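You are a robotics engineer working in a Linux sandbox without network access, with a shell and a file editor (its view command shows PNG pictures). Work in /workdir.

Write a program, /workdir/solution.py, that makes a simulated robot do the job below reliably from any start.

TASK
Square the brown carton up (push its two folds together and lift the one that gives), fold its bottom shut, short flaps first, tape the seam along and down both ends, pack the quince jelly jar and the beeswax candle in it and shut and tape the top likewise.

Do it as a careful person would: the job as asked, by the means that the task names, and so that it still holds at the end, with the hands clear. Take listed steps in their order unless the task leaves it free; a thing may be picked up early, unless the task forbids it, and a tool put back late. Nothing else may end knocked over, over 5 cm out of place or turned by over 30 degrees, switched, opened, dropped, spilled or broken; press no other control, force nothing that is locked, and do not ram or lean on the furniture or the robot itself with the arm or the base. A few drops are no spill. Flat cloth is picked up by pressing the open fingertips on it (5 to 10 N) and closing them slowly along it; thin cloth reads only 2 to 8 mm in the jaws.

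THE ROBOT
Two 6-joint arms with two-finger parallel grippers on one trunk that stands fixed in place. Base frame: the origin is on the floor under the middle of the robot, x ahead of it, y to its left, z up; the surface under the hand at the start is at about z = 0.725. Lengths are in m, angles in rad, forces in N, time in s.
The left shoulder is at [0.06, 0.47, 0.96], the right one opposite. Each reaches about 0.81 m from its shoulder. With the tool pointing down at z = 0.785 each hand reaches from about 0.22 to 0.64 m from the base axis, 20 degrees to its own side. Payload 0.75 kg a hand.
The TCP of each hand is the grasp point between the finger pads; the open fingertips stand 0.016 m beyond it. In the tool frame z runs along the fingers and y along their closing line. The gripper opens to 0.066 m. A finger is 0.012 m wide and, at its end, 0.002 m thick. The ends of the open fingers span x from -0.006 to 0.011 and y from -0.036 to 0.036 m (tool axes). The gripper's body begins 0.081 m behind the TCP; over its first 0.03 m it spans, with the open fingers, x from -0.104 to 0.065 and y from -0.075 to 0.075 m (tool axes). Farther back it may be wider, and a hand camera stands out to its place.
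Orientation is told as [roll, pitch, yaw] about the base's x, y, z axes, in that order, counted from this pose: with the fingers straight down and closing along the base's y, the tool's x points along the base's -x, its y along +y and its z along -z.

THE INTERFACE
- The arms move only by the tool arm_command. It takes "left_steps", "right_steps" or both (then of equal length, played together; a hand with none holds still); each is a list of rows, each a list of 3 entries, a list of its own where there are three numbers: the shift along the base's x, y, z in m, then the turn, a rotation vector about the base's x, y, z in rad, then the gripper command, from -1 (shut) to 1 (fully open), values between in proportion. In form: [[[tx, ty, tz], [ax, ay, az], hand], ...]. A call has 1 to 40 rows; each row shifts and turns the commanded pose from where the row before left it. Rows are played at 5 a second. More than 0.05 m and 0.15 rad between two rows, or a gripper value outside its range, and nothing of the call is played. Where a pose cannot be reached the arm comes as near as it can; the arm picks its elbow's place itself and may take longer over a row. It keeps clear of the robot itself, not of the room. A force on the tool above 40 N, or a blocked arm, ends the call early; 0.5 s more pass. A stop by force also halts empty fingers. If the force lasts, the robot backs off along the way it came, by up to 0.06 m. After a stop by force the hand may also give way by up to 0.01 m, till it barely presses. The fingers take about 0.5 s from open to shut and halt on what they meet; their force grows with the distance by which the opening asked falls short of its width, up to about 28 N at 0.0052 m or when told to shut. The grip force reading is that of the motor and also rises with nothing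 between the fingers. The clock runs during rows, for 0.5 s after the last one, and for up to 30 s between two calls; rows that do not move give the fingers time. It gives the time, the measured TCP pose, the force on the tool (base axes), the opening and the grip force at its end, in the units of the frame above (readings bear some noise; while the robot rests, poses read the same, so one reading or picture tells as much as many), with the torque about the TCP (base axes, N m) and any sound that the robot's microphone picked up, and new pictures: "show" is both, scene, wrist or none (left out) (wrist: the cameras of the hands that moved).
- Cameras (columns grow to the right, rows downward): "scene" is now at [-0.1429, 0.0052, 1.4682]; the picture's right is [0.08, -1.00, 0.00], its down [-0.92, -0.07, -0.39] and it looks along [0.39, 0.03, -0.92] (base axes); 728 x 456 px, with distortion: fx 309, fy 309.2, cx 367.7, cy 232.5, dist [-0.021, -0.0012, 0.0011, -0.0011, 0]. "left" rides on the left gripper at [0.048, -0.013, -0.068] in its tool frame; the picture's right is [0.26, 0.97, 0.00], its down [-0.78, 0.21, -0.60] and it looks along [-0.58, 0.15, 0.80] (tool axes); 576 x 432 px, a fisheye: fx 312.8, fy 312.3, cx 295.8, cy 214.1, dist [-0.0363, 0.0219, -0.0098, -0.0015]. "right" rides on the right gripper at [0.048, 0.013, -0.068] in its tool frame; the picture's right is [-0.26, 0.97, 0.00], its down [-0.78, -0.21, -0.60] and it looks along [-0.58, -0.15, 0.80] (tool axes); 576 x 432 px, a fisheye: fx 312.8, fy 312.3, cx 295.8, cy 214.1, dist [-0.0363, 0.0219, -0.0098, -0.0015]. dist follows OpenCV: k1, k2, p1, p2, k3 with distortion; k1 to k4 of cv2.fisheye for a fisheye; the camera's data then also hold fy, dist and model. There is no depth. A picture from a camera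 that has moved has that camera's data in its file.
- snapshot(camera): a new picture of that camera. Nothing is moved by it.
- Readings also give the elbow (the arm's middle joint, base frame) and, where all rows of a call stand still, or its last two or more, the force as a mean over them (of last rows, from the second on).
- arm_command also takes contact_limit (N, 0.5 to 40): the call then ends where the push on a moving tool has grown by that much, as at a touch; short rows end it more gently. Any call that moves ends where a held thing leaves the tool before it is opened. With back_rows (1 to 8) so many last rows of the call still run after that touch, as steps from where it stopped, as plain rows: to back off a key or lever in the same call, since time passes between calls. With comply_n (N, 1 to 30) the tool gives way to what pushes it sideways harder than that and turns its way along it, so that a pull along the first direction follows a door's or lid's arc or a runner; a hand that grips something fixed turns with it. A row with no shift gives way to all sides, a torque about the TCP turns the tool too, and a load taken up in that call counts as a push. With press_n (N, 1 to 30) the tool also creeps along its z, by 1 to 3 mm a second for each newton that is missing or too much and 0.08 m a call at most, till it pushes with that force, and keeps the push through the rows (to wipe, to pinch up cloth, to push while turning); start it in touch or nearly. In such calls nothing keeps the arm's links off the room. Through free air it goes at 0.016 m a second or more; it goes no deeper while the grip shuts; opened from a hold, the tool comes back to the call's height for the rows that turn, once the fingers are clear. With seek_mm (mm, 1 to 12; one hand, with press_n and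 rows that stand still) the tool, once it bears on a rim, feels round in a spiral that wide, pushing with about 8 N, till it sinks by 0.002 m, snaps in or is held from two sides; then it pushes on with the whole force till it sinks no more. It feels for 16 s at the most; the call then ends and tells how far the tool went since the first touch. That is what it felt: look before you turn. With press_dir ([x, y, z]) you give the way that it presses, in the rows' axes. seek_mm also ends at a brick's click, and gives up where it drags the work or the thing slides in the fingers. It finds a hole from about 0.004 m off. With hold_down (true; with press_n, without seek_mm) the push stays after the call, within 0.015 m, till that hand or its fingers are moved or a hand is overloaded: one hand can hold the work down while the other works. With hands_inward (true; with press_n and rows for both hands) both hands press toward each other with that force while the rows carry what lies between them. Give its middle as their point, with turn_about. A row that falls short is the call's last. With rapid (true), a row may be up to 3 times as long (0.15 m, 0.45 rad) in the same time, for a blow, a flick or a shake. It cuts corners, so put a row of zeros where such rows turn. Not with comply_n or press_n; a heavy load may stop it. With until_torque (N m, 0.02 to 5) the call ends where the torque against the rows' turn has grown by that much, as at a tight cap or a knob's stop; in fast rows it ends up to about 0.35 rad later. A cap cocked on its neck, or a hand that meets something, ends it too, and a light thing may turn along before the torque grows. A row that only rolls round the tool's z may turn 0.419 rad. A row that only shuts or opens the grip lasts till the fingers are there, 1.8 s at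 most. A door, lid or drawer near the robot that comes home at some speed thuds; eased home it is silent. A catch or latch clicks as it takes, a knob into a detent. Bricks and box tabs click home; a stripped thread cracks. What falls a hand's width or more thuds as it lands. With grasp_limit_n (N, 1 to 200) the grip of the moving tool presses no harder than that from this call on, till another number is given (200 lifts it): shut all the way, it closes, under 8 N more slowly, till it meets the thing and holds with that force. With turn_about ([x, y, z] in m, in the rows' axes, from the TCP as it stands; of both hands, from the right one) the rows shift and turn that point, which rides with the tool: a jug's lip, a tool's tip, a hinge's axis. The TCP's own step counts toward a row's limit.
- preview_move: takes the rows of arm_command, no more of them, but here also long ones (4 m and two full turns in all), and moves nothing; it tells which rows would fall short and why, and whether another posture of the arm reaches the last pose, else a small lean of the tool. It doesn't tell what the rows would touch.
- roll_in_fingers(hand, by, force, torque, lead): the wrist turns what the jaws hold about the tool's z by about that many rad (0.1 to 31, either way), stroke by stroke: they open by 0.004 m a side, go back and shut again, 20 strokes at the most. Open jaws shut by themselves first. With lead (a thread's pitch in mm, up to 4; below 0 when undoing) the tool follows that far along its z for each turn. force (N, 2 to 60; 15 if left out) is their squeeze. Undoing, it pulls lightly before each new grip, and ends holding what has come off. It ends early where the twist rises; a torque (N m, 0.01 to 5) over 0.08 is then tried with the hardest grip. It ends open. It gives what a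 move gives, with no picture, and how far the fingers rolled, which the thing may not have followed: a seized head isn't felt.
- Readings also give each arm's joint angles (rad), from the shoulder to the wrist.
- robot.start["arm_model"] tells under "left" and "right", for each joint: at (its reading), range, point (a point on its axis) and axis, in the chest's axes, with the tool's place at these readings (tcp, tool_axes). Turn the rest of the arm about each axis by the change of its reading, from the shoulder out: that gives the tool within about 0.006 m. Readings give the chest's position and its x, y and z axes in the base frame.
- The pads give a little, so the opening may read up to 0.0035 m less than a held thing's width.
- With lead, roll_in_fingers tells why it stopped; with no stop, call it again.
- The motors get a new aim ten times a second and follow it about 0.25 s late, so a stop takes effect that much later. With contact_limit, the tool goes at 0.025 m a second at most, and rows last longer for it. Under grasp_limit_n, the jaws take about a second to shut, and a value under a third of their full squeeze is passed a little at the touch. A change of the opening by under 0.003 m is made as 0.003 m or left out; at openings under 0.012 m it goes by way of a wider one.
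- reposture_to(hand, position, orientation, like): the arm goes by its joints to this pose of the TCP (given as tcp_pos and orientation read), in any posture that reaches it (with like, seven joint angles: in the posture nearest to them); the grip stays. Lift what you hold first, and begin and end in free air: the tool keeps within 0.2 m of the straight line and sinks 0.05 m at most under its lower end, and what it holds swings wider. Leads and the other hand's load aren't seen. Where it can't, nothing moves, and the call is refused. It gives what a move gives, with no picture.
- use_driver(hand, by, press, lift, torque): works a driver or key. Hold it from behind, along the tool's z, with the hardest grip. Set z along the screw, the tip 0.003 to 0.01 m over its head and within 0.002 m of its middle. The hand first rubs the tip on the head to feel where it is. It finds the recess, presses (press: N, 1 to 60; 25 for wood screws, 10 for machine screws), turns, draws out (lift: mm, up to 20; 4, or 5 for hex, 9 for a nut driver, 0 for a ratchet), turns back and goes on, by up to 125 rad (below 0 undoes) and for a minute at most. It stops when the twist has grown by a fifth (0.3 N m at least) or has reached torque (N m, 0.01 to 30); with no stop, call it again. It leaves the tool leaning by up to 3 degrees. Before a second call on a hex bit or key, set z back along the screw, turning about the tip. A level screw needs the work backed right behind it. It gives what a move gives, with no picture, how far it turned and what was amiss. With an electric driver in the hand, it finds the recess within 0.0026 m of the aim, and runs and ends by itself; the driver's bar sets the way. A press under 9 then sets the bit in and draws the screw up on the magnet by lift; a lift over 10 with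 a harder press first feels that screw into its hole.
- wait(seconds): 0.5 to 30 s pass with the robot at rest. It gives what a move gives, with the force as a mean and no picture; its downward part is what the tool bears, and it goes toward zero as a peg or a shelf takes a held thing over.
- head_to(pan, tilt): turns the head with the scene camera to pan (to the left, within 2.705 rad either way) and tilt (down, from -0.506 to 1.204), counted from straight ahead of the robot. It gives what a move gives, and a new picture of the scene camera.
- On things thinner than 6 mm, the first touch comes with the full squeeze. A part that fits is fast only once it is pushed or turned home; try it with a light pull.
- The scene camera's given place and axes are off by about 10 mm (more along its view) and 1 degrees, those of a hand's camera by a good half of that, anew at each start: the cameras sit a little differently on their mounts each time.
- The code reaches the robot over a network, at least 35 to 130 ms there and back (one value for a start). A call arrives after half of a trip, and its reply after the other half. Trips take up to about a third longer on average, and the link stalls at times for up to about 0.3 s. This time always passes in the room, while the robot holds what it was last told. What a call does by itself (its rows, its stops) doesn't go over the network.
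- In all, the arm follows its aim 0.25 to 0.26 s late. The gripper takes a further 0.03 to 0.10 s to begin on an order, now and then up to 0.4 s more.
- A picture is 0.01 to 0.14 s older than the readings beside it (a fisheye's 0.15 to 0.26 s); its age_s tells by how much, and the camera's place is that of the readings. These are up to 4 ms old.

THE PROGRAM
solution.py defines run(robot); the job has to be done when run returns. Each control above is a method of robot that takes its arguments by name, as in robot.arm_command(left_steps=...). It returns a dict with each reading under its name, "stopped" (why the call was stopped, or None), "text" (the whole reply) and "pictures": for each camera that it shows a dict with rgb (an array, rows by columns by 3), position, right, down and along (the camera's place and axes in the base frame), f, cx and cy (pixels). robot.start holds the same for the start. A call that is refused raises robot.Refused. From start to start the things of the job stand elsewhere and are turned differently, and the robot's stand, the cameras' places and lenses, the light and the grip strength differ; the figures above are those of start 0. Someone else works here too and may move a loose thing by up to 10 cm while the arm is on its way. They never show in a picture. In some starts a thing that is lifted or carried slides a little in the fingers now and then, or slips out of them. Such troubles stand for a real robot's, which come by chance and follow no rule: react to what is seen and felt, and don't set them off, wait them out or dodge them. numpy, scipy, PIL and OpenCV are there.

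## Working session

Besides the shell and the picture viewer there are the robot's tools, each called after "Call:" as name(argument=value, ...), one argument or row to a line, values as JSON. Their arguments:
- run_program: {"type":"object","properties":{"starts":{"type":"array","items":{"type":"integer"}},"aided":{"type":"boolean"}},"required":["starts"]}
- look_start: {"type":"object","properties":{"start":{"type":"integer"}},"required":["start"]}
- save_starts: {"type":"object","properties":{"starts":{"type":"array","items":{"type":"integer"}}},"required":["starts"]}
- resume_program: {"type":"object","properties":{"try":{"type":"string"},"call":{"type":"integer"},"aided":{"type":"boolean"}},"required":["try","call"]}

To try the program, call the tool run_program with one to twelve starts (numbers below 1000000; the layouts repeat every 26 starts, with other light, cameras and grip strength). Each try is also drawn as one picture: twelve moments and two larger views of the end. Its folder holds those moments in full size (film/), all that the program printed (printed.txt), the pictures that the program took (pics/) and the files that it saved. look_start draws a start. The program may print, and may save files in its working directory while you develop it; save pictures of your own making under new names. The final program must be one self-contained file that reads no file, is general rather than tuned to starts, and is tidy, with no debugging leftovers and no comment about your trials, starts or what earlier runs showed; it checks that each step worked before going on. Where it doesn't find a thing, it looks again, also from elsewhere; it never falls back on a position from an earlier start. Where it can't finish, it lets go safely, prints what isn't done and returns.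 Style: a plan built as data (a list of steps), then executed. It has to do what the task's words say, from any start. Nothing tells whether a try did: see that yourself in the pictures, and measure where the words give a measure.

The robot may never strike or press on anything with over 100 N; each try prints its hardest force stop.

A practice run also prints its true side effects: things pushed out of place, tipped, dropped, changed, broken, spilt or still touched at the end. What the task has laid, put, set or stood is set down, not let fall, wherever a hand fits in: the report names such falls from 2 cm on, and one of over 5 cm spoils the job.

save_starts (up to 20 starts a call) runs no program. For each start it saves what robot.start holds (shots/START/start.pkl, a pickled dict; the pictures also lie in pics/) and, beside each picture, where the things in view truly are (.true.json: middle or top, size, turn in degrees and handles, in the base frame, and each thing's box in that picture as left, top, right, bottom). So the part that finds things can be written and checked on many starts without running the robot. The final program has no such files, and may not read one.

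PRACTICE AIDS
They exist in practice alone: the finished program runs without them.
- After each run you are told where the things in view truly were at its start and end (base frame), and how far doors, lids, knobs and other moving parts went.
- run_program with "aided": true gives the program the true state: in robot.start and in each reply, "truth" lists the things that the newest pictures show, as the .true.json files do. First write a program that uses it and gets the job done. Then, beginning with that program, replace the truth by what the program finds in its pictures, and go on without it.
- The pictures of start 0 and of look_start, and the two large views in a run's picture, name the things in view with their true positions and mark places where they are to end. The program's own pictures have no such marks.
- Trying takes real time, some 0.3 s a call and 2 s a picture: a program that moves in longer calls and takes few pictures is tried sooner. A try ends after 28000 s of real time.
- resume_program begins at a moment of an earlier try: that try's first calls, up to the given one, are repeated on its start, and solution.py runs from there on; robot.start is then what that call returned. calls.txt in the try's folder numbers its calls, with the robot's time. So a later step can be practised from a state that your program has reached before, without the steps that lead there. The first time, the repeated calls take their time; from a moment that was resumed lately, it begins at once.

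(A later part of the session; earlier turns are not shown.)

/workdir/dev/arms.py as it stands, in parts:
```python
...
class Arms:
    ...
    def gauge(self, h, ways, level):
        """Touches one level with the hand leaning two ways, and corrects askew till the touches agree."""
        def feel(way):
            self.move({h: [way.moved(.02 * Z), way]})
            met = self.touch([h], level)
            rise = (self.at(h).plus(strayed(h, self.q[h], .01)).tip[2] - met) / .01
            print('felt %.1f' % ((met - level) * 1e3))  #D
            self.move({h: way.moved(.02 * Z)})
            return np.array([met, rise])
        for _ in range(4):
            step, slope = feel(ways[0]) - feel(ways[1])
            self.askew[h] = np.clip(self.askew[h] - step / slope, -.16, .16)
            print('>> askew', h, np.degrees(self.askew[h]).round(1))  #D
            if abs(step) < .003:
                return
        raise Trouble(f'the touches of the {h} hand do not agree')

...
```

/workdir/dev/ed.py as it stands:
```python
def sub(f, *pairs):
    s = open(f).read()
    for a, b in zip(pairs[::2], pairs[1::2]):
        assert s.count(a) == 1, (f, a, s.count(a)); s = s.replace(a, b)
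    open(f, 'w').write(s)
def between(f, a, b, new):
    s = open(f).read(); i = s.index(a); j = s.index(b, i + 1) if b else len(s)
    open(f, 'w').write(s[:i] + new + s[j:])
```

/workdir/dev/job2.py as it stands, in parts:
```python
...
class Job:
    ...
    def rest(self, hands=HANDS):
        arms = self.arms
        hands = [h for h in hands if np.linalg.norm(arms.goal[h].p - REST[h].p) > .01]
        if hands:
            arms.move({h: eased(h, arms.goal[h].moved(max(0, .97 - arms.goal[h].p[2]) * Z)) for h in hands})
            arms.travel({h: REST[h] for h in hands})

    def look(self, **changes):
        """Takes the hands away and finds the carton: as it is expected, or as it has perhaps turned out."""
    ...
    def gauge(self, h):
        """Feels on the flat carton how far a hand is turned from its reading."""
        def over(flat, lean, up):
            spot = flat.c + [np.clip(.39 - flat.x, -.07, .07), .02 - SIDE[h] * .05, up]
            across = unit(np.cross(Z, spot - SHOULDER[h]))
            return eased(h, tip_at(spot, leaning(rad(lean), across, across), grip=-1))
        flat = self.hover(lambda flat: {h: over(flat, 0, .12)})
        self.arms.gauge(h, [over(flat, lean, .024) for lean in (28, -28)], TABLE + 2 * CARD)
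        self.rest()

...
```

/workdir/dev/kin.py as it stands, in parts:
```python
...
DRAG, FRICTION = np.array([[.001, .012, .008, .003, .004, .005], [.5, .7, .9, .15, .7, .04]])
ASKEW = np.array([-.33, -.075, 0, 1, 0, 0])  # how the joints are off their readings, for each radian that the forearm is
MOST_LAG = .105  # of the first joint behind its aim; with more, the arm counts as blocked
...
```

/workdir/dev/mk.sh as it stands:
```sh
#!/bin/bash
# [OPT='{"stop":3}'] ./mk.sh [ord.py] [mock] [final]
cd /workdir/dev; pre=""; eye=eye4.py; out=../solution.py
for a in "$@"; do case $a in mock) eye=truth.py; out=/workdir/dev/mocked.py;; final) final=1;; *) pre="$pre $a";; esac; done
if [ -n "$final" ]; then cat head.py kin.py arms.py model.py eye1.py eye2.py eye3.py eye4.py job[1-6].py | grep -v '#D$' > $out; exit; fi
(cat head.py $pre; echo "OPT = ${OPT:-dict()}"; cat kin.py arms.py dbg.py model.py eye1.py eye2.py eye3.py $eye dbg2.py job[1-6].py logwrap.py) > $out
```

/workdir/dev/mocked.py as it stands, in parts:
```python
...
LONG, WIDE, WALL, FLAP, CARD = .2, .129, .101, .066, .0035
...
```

Call:
run_program(
  starts=[21,19,7,5],
  aided=true,
)

```text
start 21: the program ran to its end; ended at 86 s after 47 calls; force stops 0; side effects: none; picture: runs/096_start21/film.png
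truly, at the start (base frame, m): brown carton middle [0.367, 0.03, 0.727], turned -122.0 degrees; quince jelly jar middle [0.422, 0.282, 0.763], turned -94.0 degrees; brown carton inside top [0.33, 0.053, 0.793], turned -122.0 degrees; beeswax candle middle [0.332, 0.288, 0.76], turned -4.0 degrees; gift tray middle [0.377, 0.285, 0.732], turned -94.0 degrees; brown carton back wall middle [0.298, -0.08, 0.735], turned to 178.0 degrees (shut 90.0, open 0.0); brown carton back top flap middle [0.369, -0.125, 0.735], turned to 0.0 degrees (shut 90.0, open 0.0); brown carton left wall middle [0.386, 0.059, 0.733], turned to 2.0 degrees (shut 90.0, open 0.0); brown carton front top flap middle [0.438, -0.015, 0.727], turned to 0.0 degrees (shut 90.0, open 0.0); brown carton left top flap middle [0.454, 0.017, 0.733], turned to 0.0 degrees (shut 90.0, open 0.0); brown carton back bottom flap middle [0.227, -0.035, 0.735], turned to 0.0 degrees (shut 90.0, open 0.0); brown carton front bottom flap middle [0.297, 0.074, 0.727], turned to 0.0 degrees (shut 90.0, open 0.0); brown carton left bottom flap middle [0.319, 0.102, 0.733], turned to 0.0 degrees (shut 90.0, open 0.0); green tape gun middle [0.353, -0.284, 0.754], turned -17.0 degrees; carton leaflet middle [0.745, -0.01, 0.858], turned -101.0 degrees
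truly, at the end (base frame, m): brown carton middle [0.373, 0.026, 0.727], turned -123.0 degrees; quince jelly jar middle [0.422, 0.282, 0.763], turned -94.0 degrees; brown carton inside top [0.336, 0.05, 0.793], turned -123.0 degrees; beeswax candle middle [0.332, 0.288, 0.76], turned -4.0 degrees; green tape gun middle [0.353, -0.284, 0.754], turned -17.0 degrees; gift tray middle [0.377, 0.285, 0.732], turned -94.0 degrees; brown carton right top flap middle [0.35, -0.156, 0.729], turned to -0.1 degrees (shut 90.0, open 0.0); brown carton back top flap middle [0.373, -0.129, 0.735], turned to 0.6 degrees (shut 90.0, open 0.0); brown carton right wall middle [0.283, -0.113, 0.729], turned to 2.0 degrees (shut 90.0, open 0.0); brown carton left bottom flap middle [0.325, 0.099, 0.733], turned to 0.0 degrees (shut 90.0, open 0.0); brown carton back wall middle [0.302, -0.083, 0.735], turned to 178.0 degrees (shut 90.0, open 0.0); brown carton front bottom flap middle [0.303, 0.071, 0.727], turned to 0.0 degrees (shut 90.0, open 0.0); brown carton left wall middle [0.392, 0.055, 0.733], turned to 2.0 degrees (shut 90.0, open 0.0); brown carton right bottom flap middle [0.216, -0.069, 0.729], turned to -0.0 degrees (shut 90.0, open 0.0)
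truly, parts that move: brown carton back wall turns from 90 (shut) to 0 (open) degrees: 178 at the start, 178 to 178 on the way, 178 at the end; brown carton back top flap turns from 90 (shut) to 0 (open) degrees: 0 at the start, 0 to 0.6 on the way, 0.6 at the end; brown carton left wall turns from 90 (shut) to 0 (open) degrees: 2 at the start, 2 to 2 on the way, 2 at the end; brown carton front top flap turns from 90 (shut) to 0 (open) degrees: 0 at the start, 0 to 0 on the way, 0 at the end; brown carton left top flap turns from 90 (shut) to 0 (open) degrees: 0 at the start, 0 to 0 on the way, 0 at the end; brown carton back bottom flap turns from 90 (shut) to 0 (open) degrees: 0 at the start, 0 to 0 on the way, 0 at the end; brown carton front bottom flap turns from 90 (shut) to 0 (open) degrees: 0 at the start, 0 to 0 on the way, 0 at the end; brown carton left bottom flap turns from 90 (shut) to 0 (open) degrees: 0 at the start, 0 to 0 on the way, 0 at the end
>> askew left -6.0
>> askew left -6.1
>> askew right -5.7
>> askew right -5.9

start 19: the program ran to its end; ended at 69 s after 37 calls; force stops 0; side effects: none; picture: runs/096_start19/film.png
truly, at the start (base frame, m): brown carton middle [0.378, 0.035, 0.727], turned -110.0 degrees; quince jelly jar middle [0.422, 0.31, 0.763], turned -77.0 degrees; brown carton inside top [0.336, 0.05, 0.793], turned -110.0 degrees; beeswax candle middle [0.334, 0.29, 0.76], turned 13.0 degrees; gift tray middle [0.378, 0.3, 0.732], turned -77.0 degrees; brown carton back wall middle [0.332, -0.087, 0.735], turned to 178.0 degrees (shut 90.0, open 0.0); brown carton back top flap middle [0.411, -0.116, 0.735], turned to 0.0 degrees (shut 90.0, open 0.0); brown carton back bottom flap middle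 [0.254, -0.058, 0.735], turned to 0.0 degrees (shut 90.0, open 0.0); brown carton left wall middle [0.39, 0.068, 0.733], turned to 2.0 degrees (shut 90.0, open 0.0); brown carton front top flap middle [0.456, 0.006, 0.727], turned to 0.0 degrees (shut 90.0, open 0.0); brown carton front bottom flap middle [0.299, 0.064, 0.727], turned to 0.0 degrees (shut 90.0, open 0.0); brown carton left top flap middle [0.465, 0.04, 0.733], turned to 0.0 degrees (shut 90.0, open 0.0); brown carton left bottom flap middle [0.315, 0.096, 0.733], turned to 0.0 degrees (shut 90.0, open 0.0); green tape gun middle [0.388, -0.301, 0.754], turned 28.0 degrees
truly, at the end (base frame, m): brown carton middle [0.38, 0.036, 0.727], turned -110.0 degrees; quince jelly jar middle [0.422, 0.31, 0.763], turned -77.0 degrees; brown carton inside top [0.339, 0.051, 0.793], turned -110.0 degrees; beeswax candle middle [0.334, 0.29, 0.76], turned 13.0 degrees; green tape gun middle [0.388, -0.301, 0.754], turned 28.0 degrees; gift tray middle [0.378, 0.3, 0.732], turned -77.0 degrees; brown carton right top flap middle [0.398, -0.147, 0.729], turned to -0.0 degrees (shut 90.0, open 0.0); brown carton right wall middle [0.323, -0.119, 0.729], turned to 2.0 degrees (shut 90.0, open 0.0); brown carton back top flap middle [0.414, -0.115, 0.735], turned to 0.0 degrees (shut 90.0, open 0.0); brown carton left bottom flap middle [0.318, 0.096, 0.733], turned to 0.0 degrees (shut 90.0, open 0.0); brown carton back wall middle [0.335, -0.086, 0.735], turned to 178.0 degrees (shut 90.0, open 0.0); brown carton right bottom flap middle [0.248, -0.091, 0.729], turned to -0.0 degrees (shut 90.0, open 0.0); brown carton left wall middle [0.393, 0.068, 0.733], turned to 2.0 degrees (shut 90.0, open 0.0); brown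 carton front bottom flap middle [0.302, 0.065, 0.727], turned to 0.0 degrees (shut 90.0, open 0.0); brown carton back bottom flap middle [0.257, -0.057, 0.735], turned to 0.0 degrees (shut 90.0, open 0.0)
truly, parts that move: brown carton back wall turns from 90 (shut) to 0 (open) degrees: 178 at the start, 178 to 178 on the way, 178 at the end; brown carton back top flap turns from 90 (shut) to 0 (open) degrees: 0 at the start, 0 to 0 on the way, 0 at the end; brown carton back bottom flap turns from 90 (shut) to 0 (open) degrees: 0 at the start, 0 to 0 on the way, 0 at the end; brown carton left wall turns from 90 (shut) to 0 (open) degrees: 2 at the start, 2 to 2 on the way, 2 at the end; brown carton front top flap turns from 90 (shut) to 0 (open) degrees: 0 at the start, 0 to 0 on the way, 0 at the end; brown carton front bottom flap turns from 90 (shut) to 0 (open) degrees: 0 at the start, 0 to 0 on the way, 0 at the end; brown carton left top flap turns from 90 (shut) to 0 (open) degrees: 0 at the start, 0 to 0 on the way, 0 at the end; brown carton left bottom flap turns from 90 (shut) to 0 (open) degrees: 0 at the start, 0 to 0 on the way, 0 at the end
>> askew left 2.4
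>> askew left 2.4
>> askew right 1.0

start 7: the program ran to its end; ended at 57 s after 31 calls; force stops 0; side effects: none; picture: runs/096_start7/film.png
truly, at the start (base frame, m): brown carton middle [0.4, 0.05, 0.727], turned -94.0 degrees; quince jelly jar middle [0.427, 0.293, 0.763], turned -106.0 degrees; brown carton inside top [0.355, 0.053, 0.793], turned -94.0 degrees; beeswax candle middle [0.341, 0.319, 0.76], turned -16.0 degrees; brown carton back bottom flap middle [0.307, -0.074, 0.735], turned to 0.0 degrees (shut 90.0, open 0.0); brown carton front bottom flap middle [0.316, 0.056, 0.727], turned to 0.0 degrees (shut 90.0, open 0.0); brown carton left bottom flap middle [0.322, 0.091, 0.733], turned to 0.0 degrees (shut 90.0, open 0.0); brown carton back wall middle [0.391, -0.079, 0.735], turned to 178.0 degrees (shut 90.0, open 0.0); brown carton left wall middle [0.402, 0.085, 0.733], turned to 2.0 degrees (shut 90.0, open 0.0); gift tray middle [0.384, 0.306, 0.732], turned -106.0 degrees; brown carton back top flap middle [0.475, -0.085, 0.735], turned to 0.0 degrees (shut 90.0, open 0.0); brown carton front top flap middle [0.483, 0.045, 0.727], turned to 0.0 degrees (shut 90.0, open 0.0); brown carton left top flap middle [0.482, 0.08, 0.733], turned to 0.0 degrees (shut 90.0, open 0.0); green tape gun middle [0.345, -0.382, 0.754], turned 6.0 degrees
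truly, at the end (base frame, m): brown carton middle [0.401, 0.05, 0.727], turned -94.0 degrees; quince jelly jar middle [0.427, 0.293, 0.763], turned -106.0 degrees; brown carton inside top [0.357, 0.053, 0.793], turned -94.0 degrees; beeswax candle middle [0.341, 0.319, 0.76], turned -16.0 degrees; green tape gun middle [0.345, -0.382, 0.754], turned 6.0 degrees; gift tray middle [0.384, 0.306, 0.732], turned -106.0 degrees; brown carton right wall middle [0.39, -0.115, 0.729], turned to 2.0 degrees (shut 90.0, open 0.0); brown carton right bottom flap middle [0.31, -0.109, 0.729], turned to -0.0 degrees (shut 90.0, open 0.0); brown carton right top flap middle [0.47, -0.12, 0.729], turned to -0.0 degrees (shut 90.0, open 0.0); brown carton left bottom flap middle [0.324, 0.09, 0.733], turned to 0.0 degrees (shut 90.0, open 0.0); brown carton left wall middle [0.404, 0.085, 0.733], turned to 2.0 degrees (shut 90.0, open 0.0); brown carton back wall middle [0.392, -0.08, 0.735], turned to 178.0 degrees (shut 90.0, open 0.0); brown carton back bottom flap middle [0.309, -0.074, 0.735], turned to 0.0 degrees (shut 90.0, open 0.0); brown carton back top flap middle [0.476, -0.086, 0.735], turned to 0.0 degrees (shut 90.0, open 0.0); brown carton left top flap middle [0.484, 0.079, 0.733], turned to 0.0 degrees (shut 90.0, open 0.0); brown carton front bottom flap middle [0.318, 0.056, 0.727], turned to 0.0 degrees (shut 90.0, open 0.0)
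truly, parts that move: brown carton back bottom flap turns from 90 (shut) to 0 (open) degrees: 0 at the start, 0 to 0 on the way, 0 at the end; brown carton front bottom flap turns from 90 (shut) to 0 (open) degrees: 0 at the start, 0 to 0 on the way, 0 at the end; brown carton left bottom flap turns from 90 (shut) to 0 (open) degrees: 0 at the start, 0 to 0 on the way, 0 at the end; brown carton back wall turns from 90 (shut) to 0 (open) degrees: 178 at the start, 178 to 178 on the way, 178 at the end; brown carton left wall turns from 90 (shut) to 0 (open) degrees: 2 at the start, 2 to 2 on the way, 2 at the end; brown carton back top flap turns from 90 (shut) to 0 (open) degrees: 0 at the start, 0 to 0 on the way, 0 at the end; brown carton front top flap turns from 90 (shut) to 0 (open) degrees: 0 at the start, 0 to 0 on the way, 0 at the end; brown carton left top flap turns from 90 (shut) to 0 (open) degrees: 0 at the start, 0 to 0 on the way, 0 at the end
>> askew left 0.7
>> askew right 0.0

start 5: the program ran to its end; ended at 68 s after 37 calls; force stops 0; side effects: none; picture: runs/096_start5/film.png
truly, at the start (base frame, m): brown carton middle [0.341, 0.059, 0.727], turned -75.0 degrees; quince jelly jar middle [0.444, 0.301, 0.763], turned -76.0 degrees; brown carton inside top [0.298, 0.047, 0.793], turned -75.0 degrees; beeswax candle middle [0.356, 0.28, 0.76], turned 14.0 degrees; brown carton back wall middle [0.375, -0.066, 0.735], turned to 178.0 degrees (shut 90.0, open 0.0); brown carton back bottom flap middle [0.294, -0.088, 0.735], turned to 0.0 degrees (shut 90.0, open 0.0); brown carton back top flap middle [0.456, -0.045, 0.735], turned to 0.0 degrees (shut 90.0, open 0.0); brown carton left wall middle [0.332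, 0.093, 0.733], turned to 2.0 degrees (shut 90.0, open 0.0); brown carton front bottom flap middle [0.26, 0.037, 0.727], turned to 0.0 degrees (shut 90.0, open 0.0); brown carton left bottom flap middle [0.255, 0.072, 0.733], turned to 0.0 degrees (shut 90.0, open 0.0); brown carton front top flap middle [0.422, 0.081, 0.727], turned to 0.0 degrees (shut 90.0, open 0.0); brown carton left top flap middle [0.409, 0.114, 0.733], turned to 0.0 degrees (shut 90.0, open 0.0); gift tray middle [0.4, 0.29, 0.732], turned -76.0 degrees; green tape gun middle [0.357, -0.372, 0.754], turned -1.0 degrees
truly, at the end (base frame, m): brown carton middle [0.345, 0.056, 0.727], turned -75.0 degrees; quince jelly jar middle [0.444, 0.301, 0.763], turned -76.0 degrees; brown carton inside top [0.302, 0.045, 0.793], turned -75.0 degrees; beeswax candle middle [0.356, 0.28, 0.76], turned 14.0 degrees; green tape gun middle [0.357, -0.372, 0.754], turned -1.0 degrees; gift tray middle [0.4, 0.29, 0.732], turned -76.0 degrees; brown carton right bottom flap middle [0.309, -0.124, 0.729], turned to -0.0 degrees (shut 90.0, open 0.0); brown carton left top flap middle [0.413, 0.111, 0.733], turned to 0.4 degrees (shut 90.0, open 0.0); brown carton right wall middle [0.387, -0.104, 0.729], turned to 2.0 degrees (shut 90.0, open 0.0); brown carton back bottom flap middle [0.297, -0.091, 0.735], turned to 0.0 degrees (shut 90.0, open 0.0); brown carton left wall middle [0.336, 0.09, 0.733], turned to 2.0 degrees (shut 90.0, open 0.0); brown carton back wall middle [0.378, -0.069, 0.735], turned to 178.0 degrees (shut 90.0, open 0.0); brown carton front top flap middle [0.426, 0.078, 0.727], turned to 0.0 degrees (shut 90.0, open 0.0); brown carton right top flap middle [0.464, -0.083, 0.729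], turned to -0.0 degrees (shut 90.0, open 0.0); brown carton left bottom flap middle [0.258, 0.07, 0.733], turned to 0.0 degrees (shut 90.0, open 0.0)
truly, parts that move: brown carton back wall turns from 90 (shut) to 0 (open) degrees: 178 at the start, 178 to 178 on the way, 178 at the end; brown carton back bottom flap turns from 90 (shut) to 0 (open) degrees: 0 at the start, 0 to 0 on the way, 0 at the end; brown carton back top flap turns from 90 (shut) to 0 (open) degrees: 0 at the start, 0 to 0 on the way, 0 at the end; brown carton left wall turns from 90 (shut) to 0 (open) degrees: 2 at the start, 2 to 2 on the way, 2 at the end; brown carton front bottom flap turns from 90 (shut) to 0 (open) degrees: 0 at the start, 0 to 0 on the way, 0 at the end; brown carton left bottom flap turns from 90 (shut) to 0 (open) degrees: 0 at the start, 0 to 0 on the way, 0 at the end; brown carton front top flap turns from 90 (shut) to 0 (open) degrees: 0 at the start, 0 to 0 on the way, 0 at the end; brown carton left top flap turns from 90 (shut) to 0 (open) degrees: 0 at the start, 0 to 0.4 on the way, 0.4 at the end
>> askew left 3.9
>> askew left 4.0
>> askew right 0.3
```

```bash
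cd /workdir/dev && for s in 21 19 7 5; do grep -a "felt\|askew" ../runs/096_start$s/log.txt | sed 's/>> askew//; s/felt//' | tr '\n' ' '; echo; done; cat eye3.py | head -135
```

```text
 -4.2  14.4  left -6.0  1.1  1.3  left -6.1  15.0  -2.8  right -5.7  2.9  2.5  right -5.9 
 5.8  -1.5  left 2.4  3.9  3.8  left 2.4  3.6  6.6  right 1.0 
 5.7  3.4  left 0.7  6.1  6.2  right 0.0 
 8.2  -3.4  left 3.9  5.6  5.4  left 4.0  3.2  4.0  right 0.3 


class Rod:
    """A round rod or, with a higher power, a boxy one, along the last of its axes. colours: of its side and its ends."""

    def __init__(self, centre, size, colours, axes=np.eye(3), power=2):
        self.centre, self.half, self.colours, self.axes, self.power = np.array(centre), np.array(size) / 2, colours, axes, power
        turn = np.linspace(0, 2 * np.pi, int(np.clip(size[0] * 500, 14, 48)), endpoint=False) + .1
        ring = np.c_[np.cos(turn), np.sin(turn), 0 * turn]
        self.ring = ring / np.linalg.norm(ring, power, axis=1, keepdims=True) * self.half @ axes.T
        self.end, self.along = self.half[2] * axes[:, 2], np.linspace(-.9, .9, 2 + int(size[2] / .007))[:, None]

    def holds(self, points):
        q = np.abs((points - self.centre) @ self.axes) / (self.half - .0008)
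        return (np.linalg.norm(q[..., :2], self.power, axis=-1) < 1) & (q[..., 2] < 1)

    def edges(self, eye):
        """Points of the rims and of the outline seen from the eye, and their tangents."""
        way = np.cross(self.axes[:, 2], eye - self.centre) @ self.axes * self.half
        outline = np.sign(way) * np.abs(way) ** (1 / (self.power - 1))
        outline = outline / np.linalg.norm(outline, self.power) * self.half @ self.axes.T
        round_ = np.roll(self.ring, 1, 0) - np.roll(self.ring, -1, 0)
        points = [self.ring + self.end, self.ring - self.end, self.along * self.end + outline, self.along * self.end - outline]
        tangents = np.vstack([round_, round_, np.tile(self.end, (2 * len(self.along), 1))])
        return self.centre + np.vstack(points), tangents / np.linalg.norm(tangents, axis=1, keepdims=True)

    def patches(self):
        sides = [(self.ring[::2, None] + half * self.end).reshape(-1, 3) for half in np.array_split(.8 * self.along, 2)]
        ends = np.vstack([k * self.ring[::2] + end * self.end for k in (.5, .82) for end in (-1, 1)])
        return [(self.centre + points, self.colours[i // 2]) for i, points in enumerate(sides + [ends]) if self.colours[i // 2]]


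def unhidden(points, eye, rods):
    rays = (eye - points) / np.linalg.norm(eye - points, axis=1, keepdims=True)
    path = points + np.arange(0, .16, .002)[:, None, None] * rays
    return ~np.any([rod.holds(path).any(0) for rod in rods], 0)


def rods_scorer(scene, rods, pose, row, hiders=(), strict=False):
    """Scores rows of parameters by the edges and colours that are in view at this one. pose gives their origins and axes.
    If strict, no colour may be wanting."""
    origin, axes = (a[0] for a in pose(np.array([row])))

    def in_view(points):
        return unhidden(points, eye, rods) & unhidden(origin + points @ axes.T, scene.place, [*hiders, BOARD_ROD])
    eye = (scene.place - origin) @ axes
    points, tangents = (np.vstack(a) for a in zip(*[rod.edges(eye) for rod in rods]))
    points, tangents = (a[in_view(points)] for a in (points, tangents))
    patches = [(spots[seen], colour) for rod in rods for spots, colour in rod.patches() for seen in [in_view(spots)] if seen.sum() > 2]

    def score(rows, level, hidden_worth=.4):
        origin, axes = pose(rows)
        origin, axes = origin[:, None], axes.transpose(0, 2, 1)
        edge, hidden = scene.edginess(origin + points @ axes, tangents @ axes, level)
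        hues = np.array([scene.hue(colour, origin + spots @ axes) for spots, colour in patches])
        return ((edge + hidden_worth * hidden).mean(1) + 1.5 * hues.mean(0)) * (ramp(hues.min(0), 0, .6) if strict else 1)
    return score


BOARD_ROD = Rod([(BOARD[0] + BOARD[1]) / 2, 0, BOARD[3] - .005], [BOARD[1] - BOARD[0], 2 * BOARD[2], .01], (None, None), power=40)
GUN_ROLL = np.array([-.1055, .059, -.001])
GUN = [Rod(GUN_ROLL, [.105, .105, .049], ('orange', 'orange')),
       Rod(GUN_ROLL, [.072, .072, .052], (None, 'sage')),
       Rod([0, 0, 0], [.024, .024, .052], (None, 'black')),
       Rod([-.231, .033, 0], [.034, .02, .125], ('green', 'green'), Ry(np.pi / 2), 4)]
ITEMS = {JAR: [Rod([0, 0, .0535], [.047, .047, .024], ('orange', 'orange')),
               Rod([0, 0, .021], [.047, .047, .042], (None, None)),
               Rod([0, 0, .027], [.048, .048, .027], ('pale', None))],
         CANDLE: [Rod([0, 0, .0275], [.046, .046, .055], ('orange', 'orange'))]}


def on_level(z):
    """Makes poses of rows of x, y and yaw."""
    return lambda rows: (np.c_[rows[:, :2], np.full(len(rows), z)], Rot.from_rotvec(rows[:, 2:] * Z).as_matrix())


def circle(radius, count=16):
    return radius * np.array([heading(a) for a in np.arange(count) * 2 * np.pi / count])


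def find_gun(scene):
    """The gun that lies on the table, and how well it fits."""
    pose, spots = on_level(TABLE + .029), grid(np.arange(.2, .7, .006), np.arange(-.62, .1, .006), [TABLE + .054])
    core, roll = (scene.hue(c, spots[:, None] + circle(r)) for c, r in (('green', .026), ('orange', .044)))
    middle = spots[(core + roll).argmax()]

    def about_roll(rows):
        origin, axes = pose(rows)
        return origin - axes @ (GUN_ROLL * [1, 1, 0]), axes
    rows = grid(middle[:1], middle[1:2], rad(np.arange(-180, 180, 10)))
    row = rows[rods_scorer(scene, GUN, about_roll, rows[18])(rows, 2).argmax()]
    score = rods_scorer(scene, GUN, about_roll, row)
    row = climb(score, row, [.005, .005, .09], (2, 1, 1, 0, 0, 0, 0), 80)
    return Spot(about_roll(row[None])[0][0] + Rz(row[2]) @ GUN_MASS, row[2]), score(row[None], 0, 0)[0]


def find_held_gun(scene, roller, axes, hand, hiders):
    """The gun's roller and axes near the given ones, and how well they fit.
    It lies flat between the pads, but may have swivelled there, and the wrist may have rolled within its play."""
    spread = np.array([.006, .0035, .005, .06, .11, .13])
    pivot, level = axes.T @ (hand.p - roller), rot(np.cross(hand.R[:, 1], axes[:, 1])) @ axes

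    def pose(rows):
        turned = Rot.from_rotvec(rows[:, 3:] @ hand.R.T).as_matrix() @ level
        return hand.p + rows[:, :3] @ hand.R.T - turned @ pivot, turned

    def fit(row, share, levels):
        likeness = rods_scorer(scene, GUN, pose, row, hiders)

        def score(rows, level):
            return likeness(rows, level) - .02 * ((rows / spread) ** 2).sum(1)
        row = climb(score, row, share * spread, levels)
        return score(row[None], 0)[0], row
    starts = (0, 0), (-.14, 0), (.14, 0), (0, -.17), (0, .17)
    row = max((fit(np.r_[0, 0, 0, 0, start], .7, (2, 2, 1, 1, 1, 0)) for start in starts), key=lambda fit: fit[0])[1]
    quality, row = fit(row, .3, (1, 0, 0, 0, 0, 0, 0))
    return tuple(a[0] for a in pose(row[None])), quality


def find_item(scene, name, around=(.45, .27), reach=.26):
    """A thing that stands on the tray or on the table, and how well it fits."""
    def scorer(row, z):
        return rods_scorer(scene, ITEMS[name], on_level(z), row, strict=True)

    def fit(row):
        z = TRAY if scene.hue('green', np.r_[row[:2], TRAY] + circle(.035)[None])[0] > .25 else TABLE
        score = scorer(row, z)
        row = climb(score, row, [.004, .004, 0], (1, 1, 0, 0, 0), 64)
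        return Spot(np.r_[row[:2], z]), score(row[None], 0, 0)[0]
    shifts = np.arange(-reach, reach, .006)
    tried = grid(around[0] + shifts, around[1] + shifts, [0])
    return max(map(fit, peaks(tried, scorer(np.r_[around[:2], 0], TRAY)(tried, 1), [.02, .02, 1], 5)), key=lambda fit: fit[1])
```

```bash
cd /workdir/dev && python3 - <<'E'
from ed import *
sub('kin.py', "[-.33, -.075, 0, 1, 0, 0]", "[-.33, -.04, 0, 1, 0, 0]")
sub('job2.py', "TABLE + 2 * CARD)\n        self.rest()", "TABLE + 2 * CARD)\n        self.look()")
sub('arms.py', "print('>> askew'", "print('askew'")
E
cat > sm.sh <<'E'
#!/bin/bash
for d in ../runs/$1_start*; do echo -n "== ${d##*start}: "; grep -a "askew\|^clamped.* l t\|^carried [-0-9]* l t\|sounds\|off home\|harder\|not seen\|Setback" $d/log.txt | sed 's/ l t .*//; s/askew //; s/left/L/; s/right/R/; s/clamped [-0-9]* /c/; s/carried /k/; s/ *gun off home/g/; s/harder /h/' | python3 -c "
import sys,re
print(*[re.sub(r'r{3,}', lambda m: str(len(m[0])) + 'r', l.strip())[:70] for l in sys.stdin], sep='; ')"; done
E
chmod +x sm.sh; ./mk.sh mock; python3 mock.py ../shots/7 | tail -1; ./mk.sh
```

```text
Done.
```

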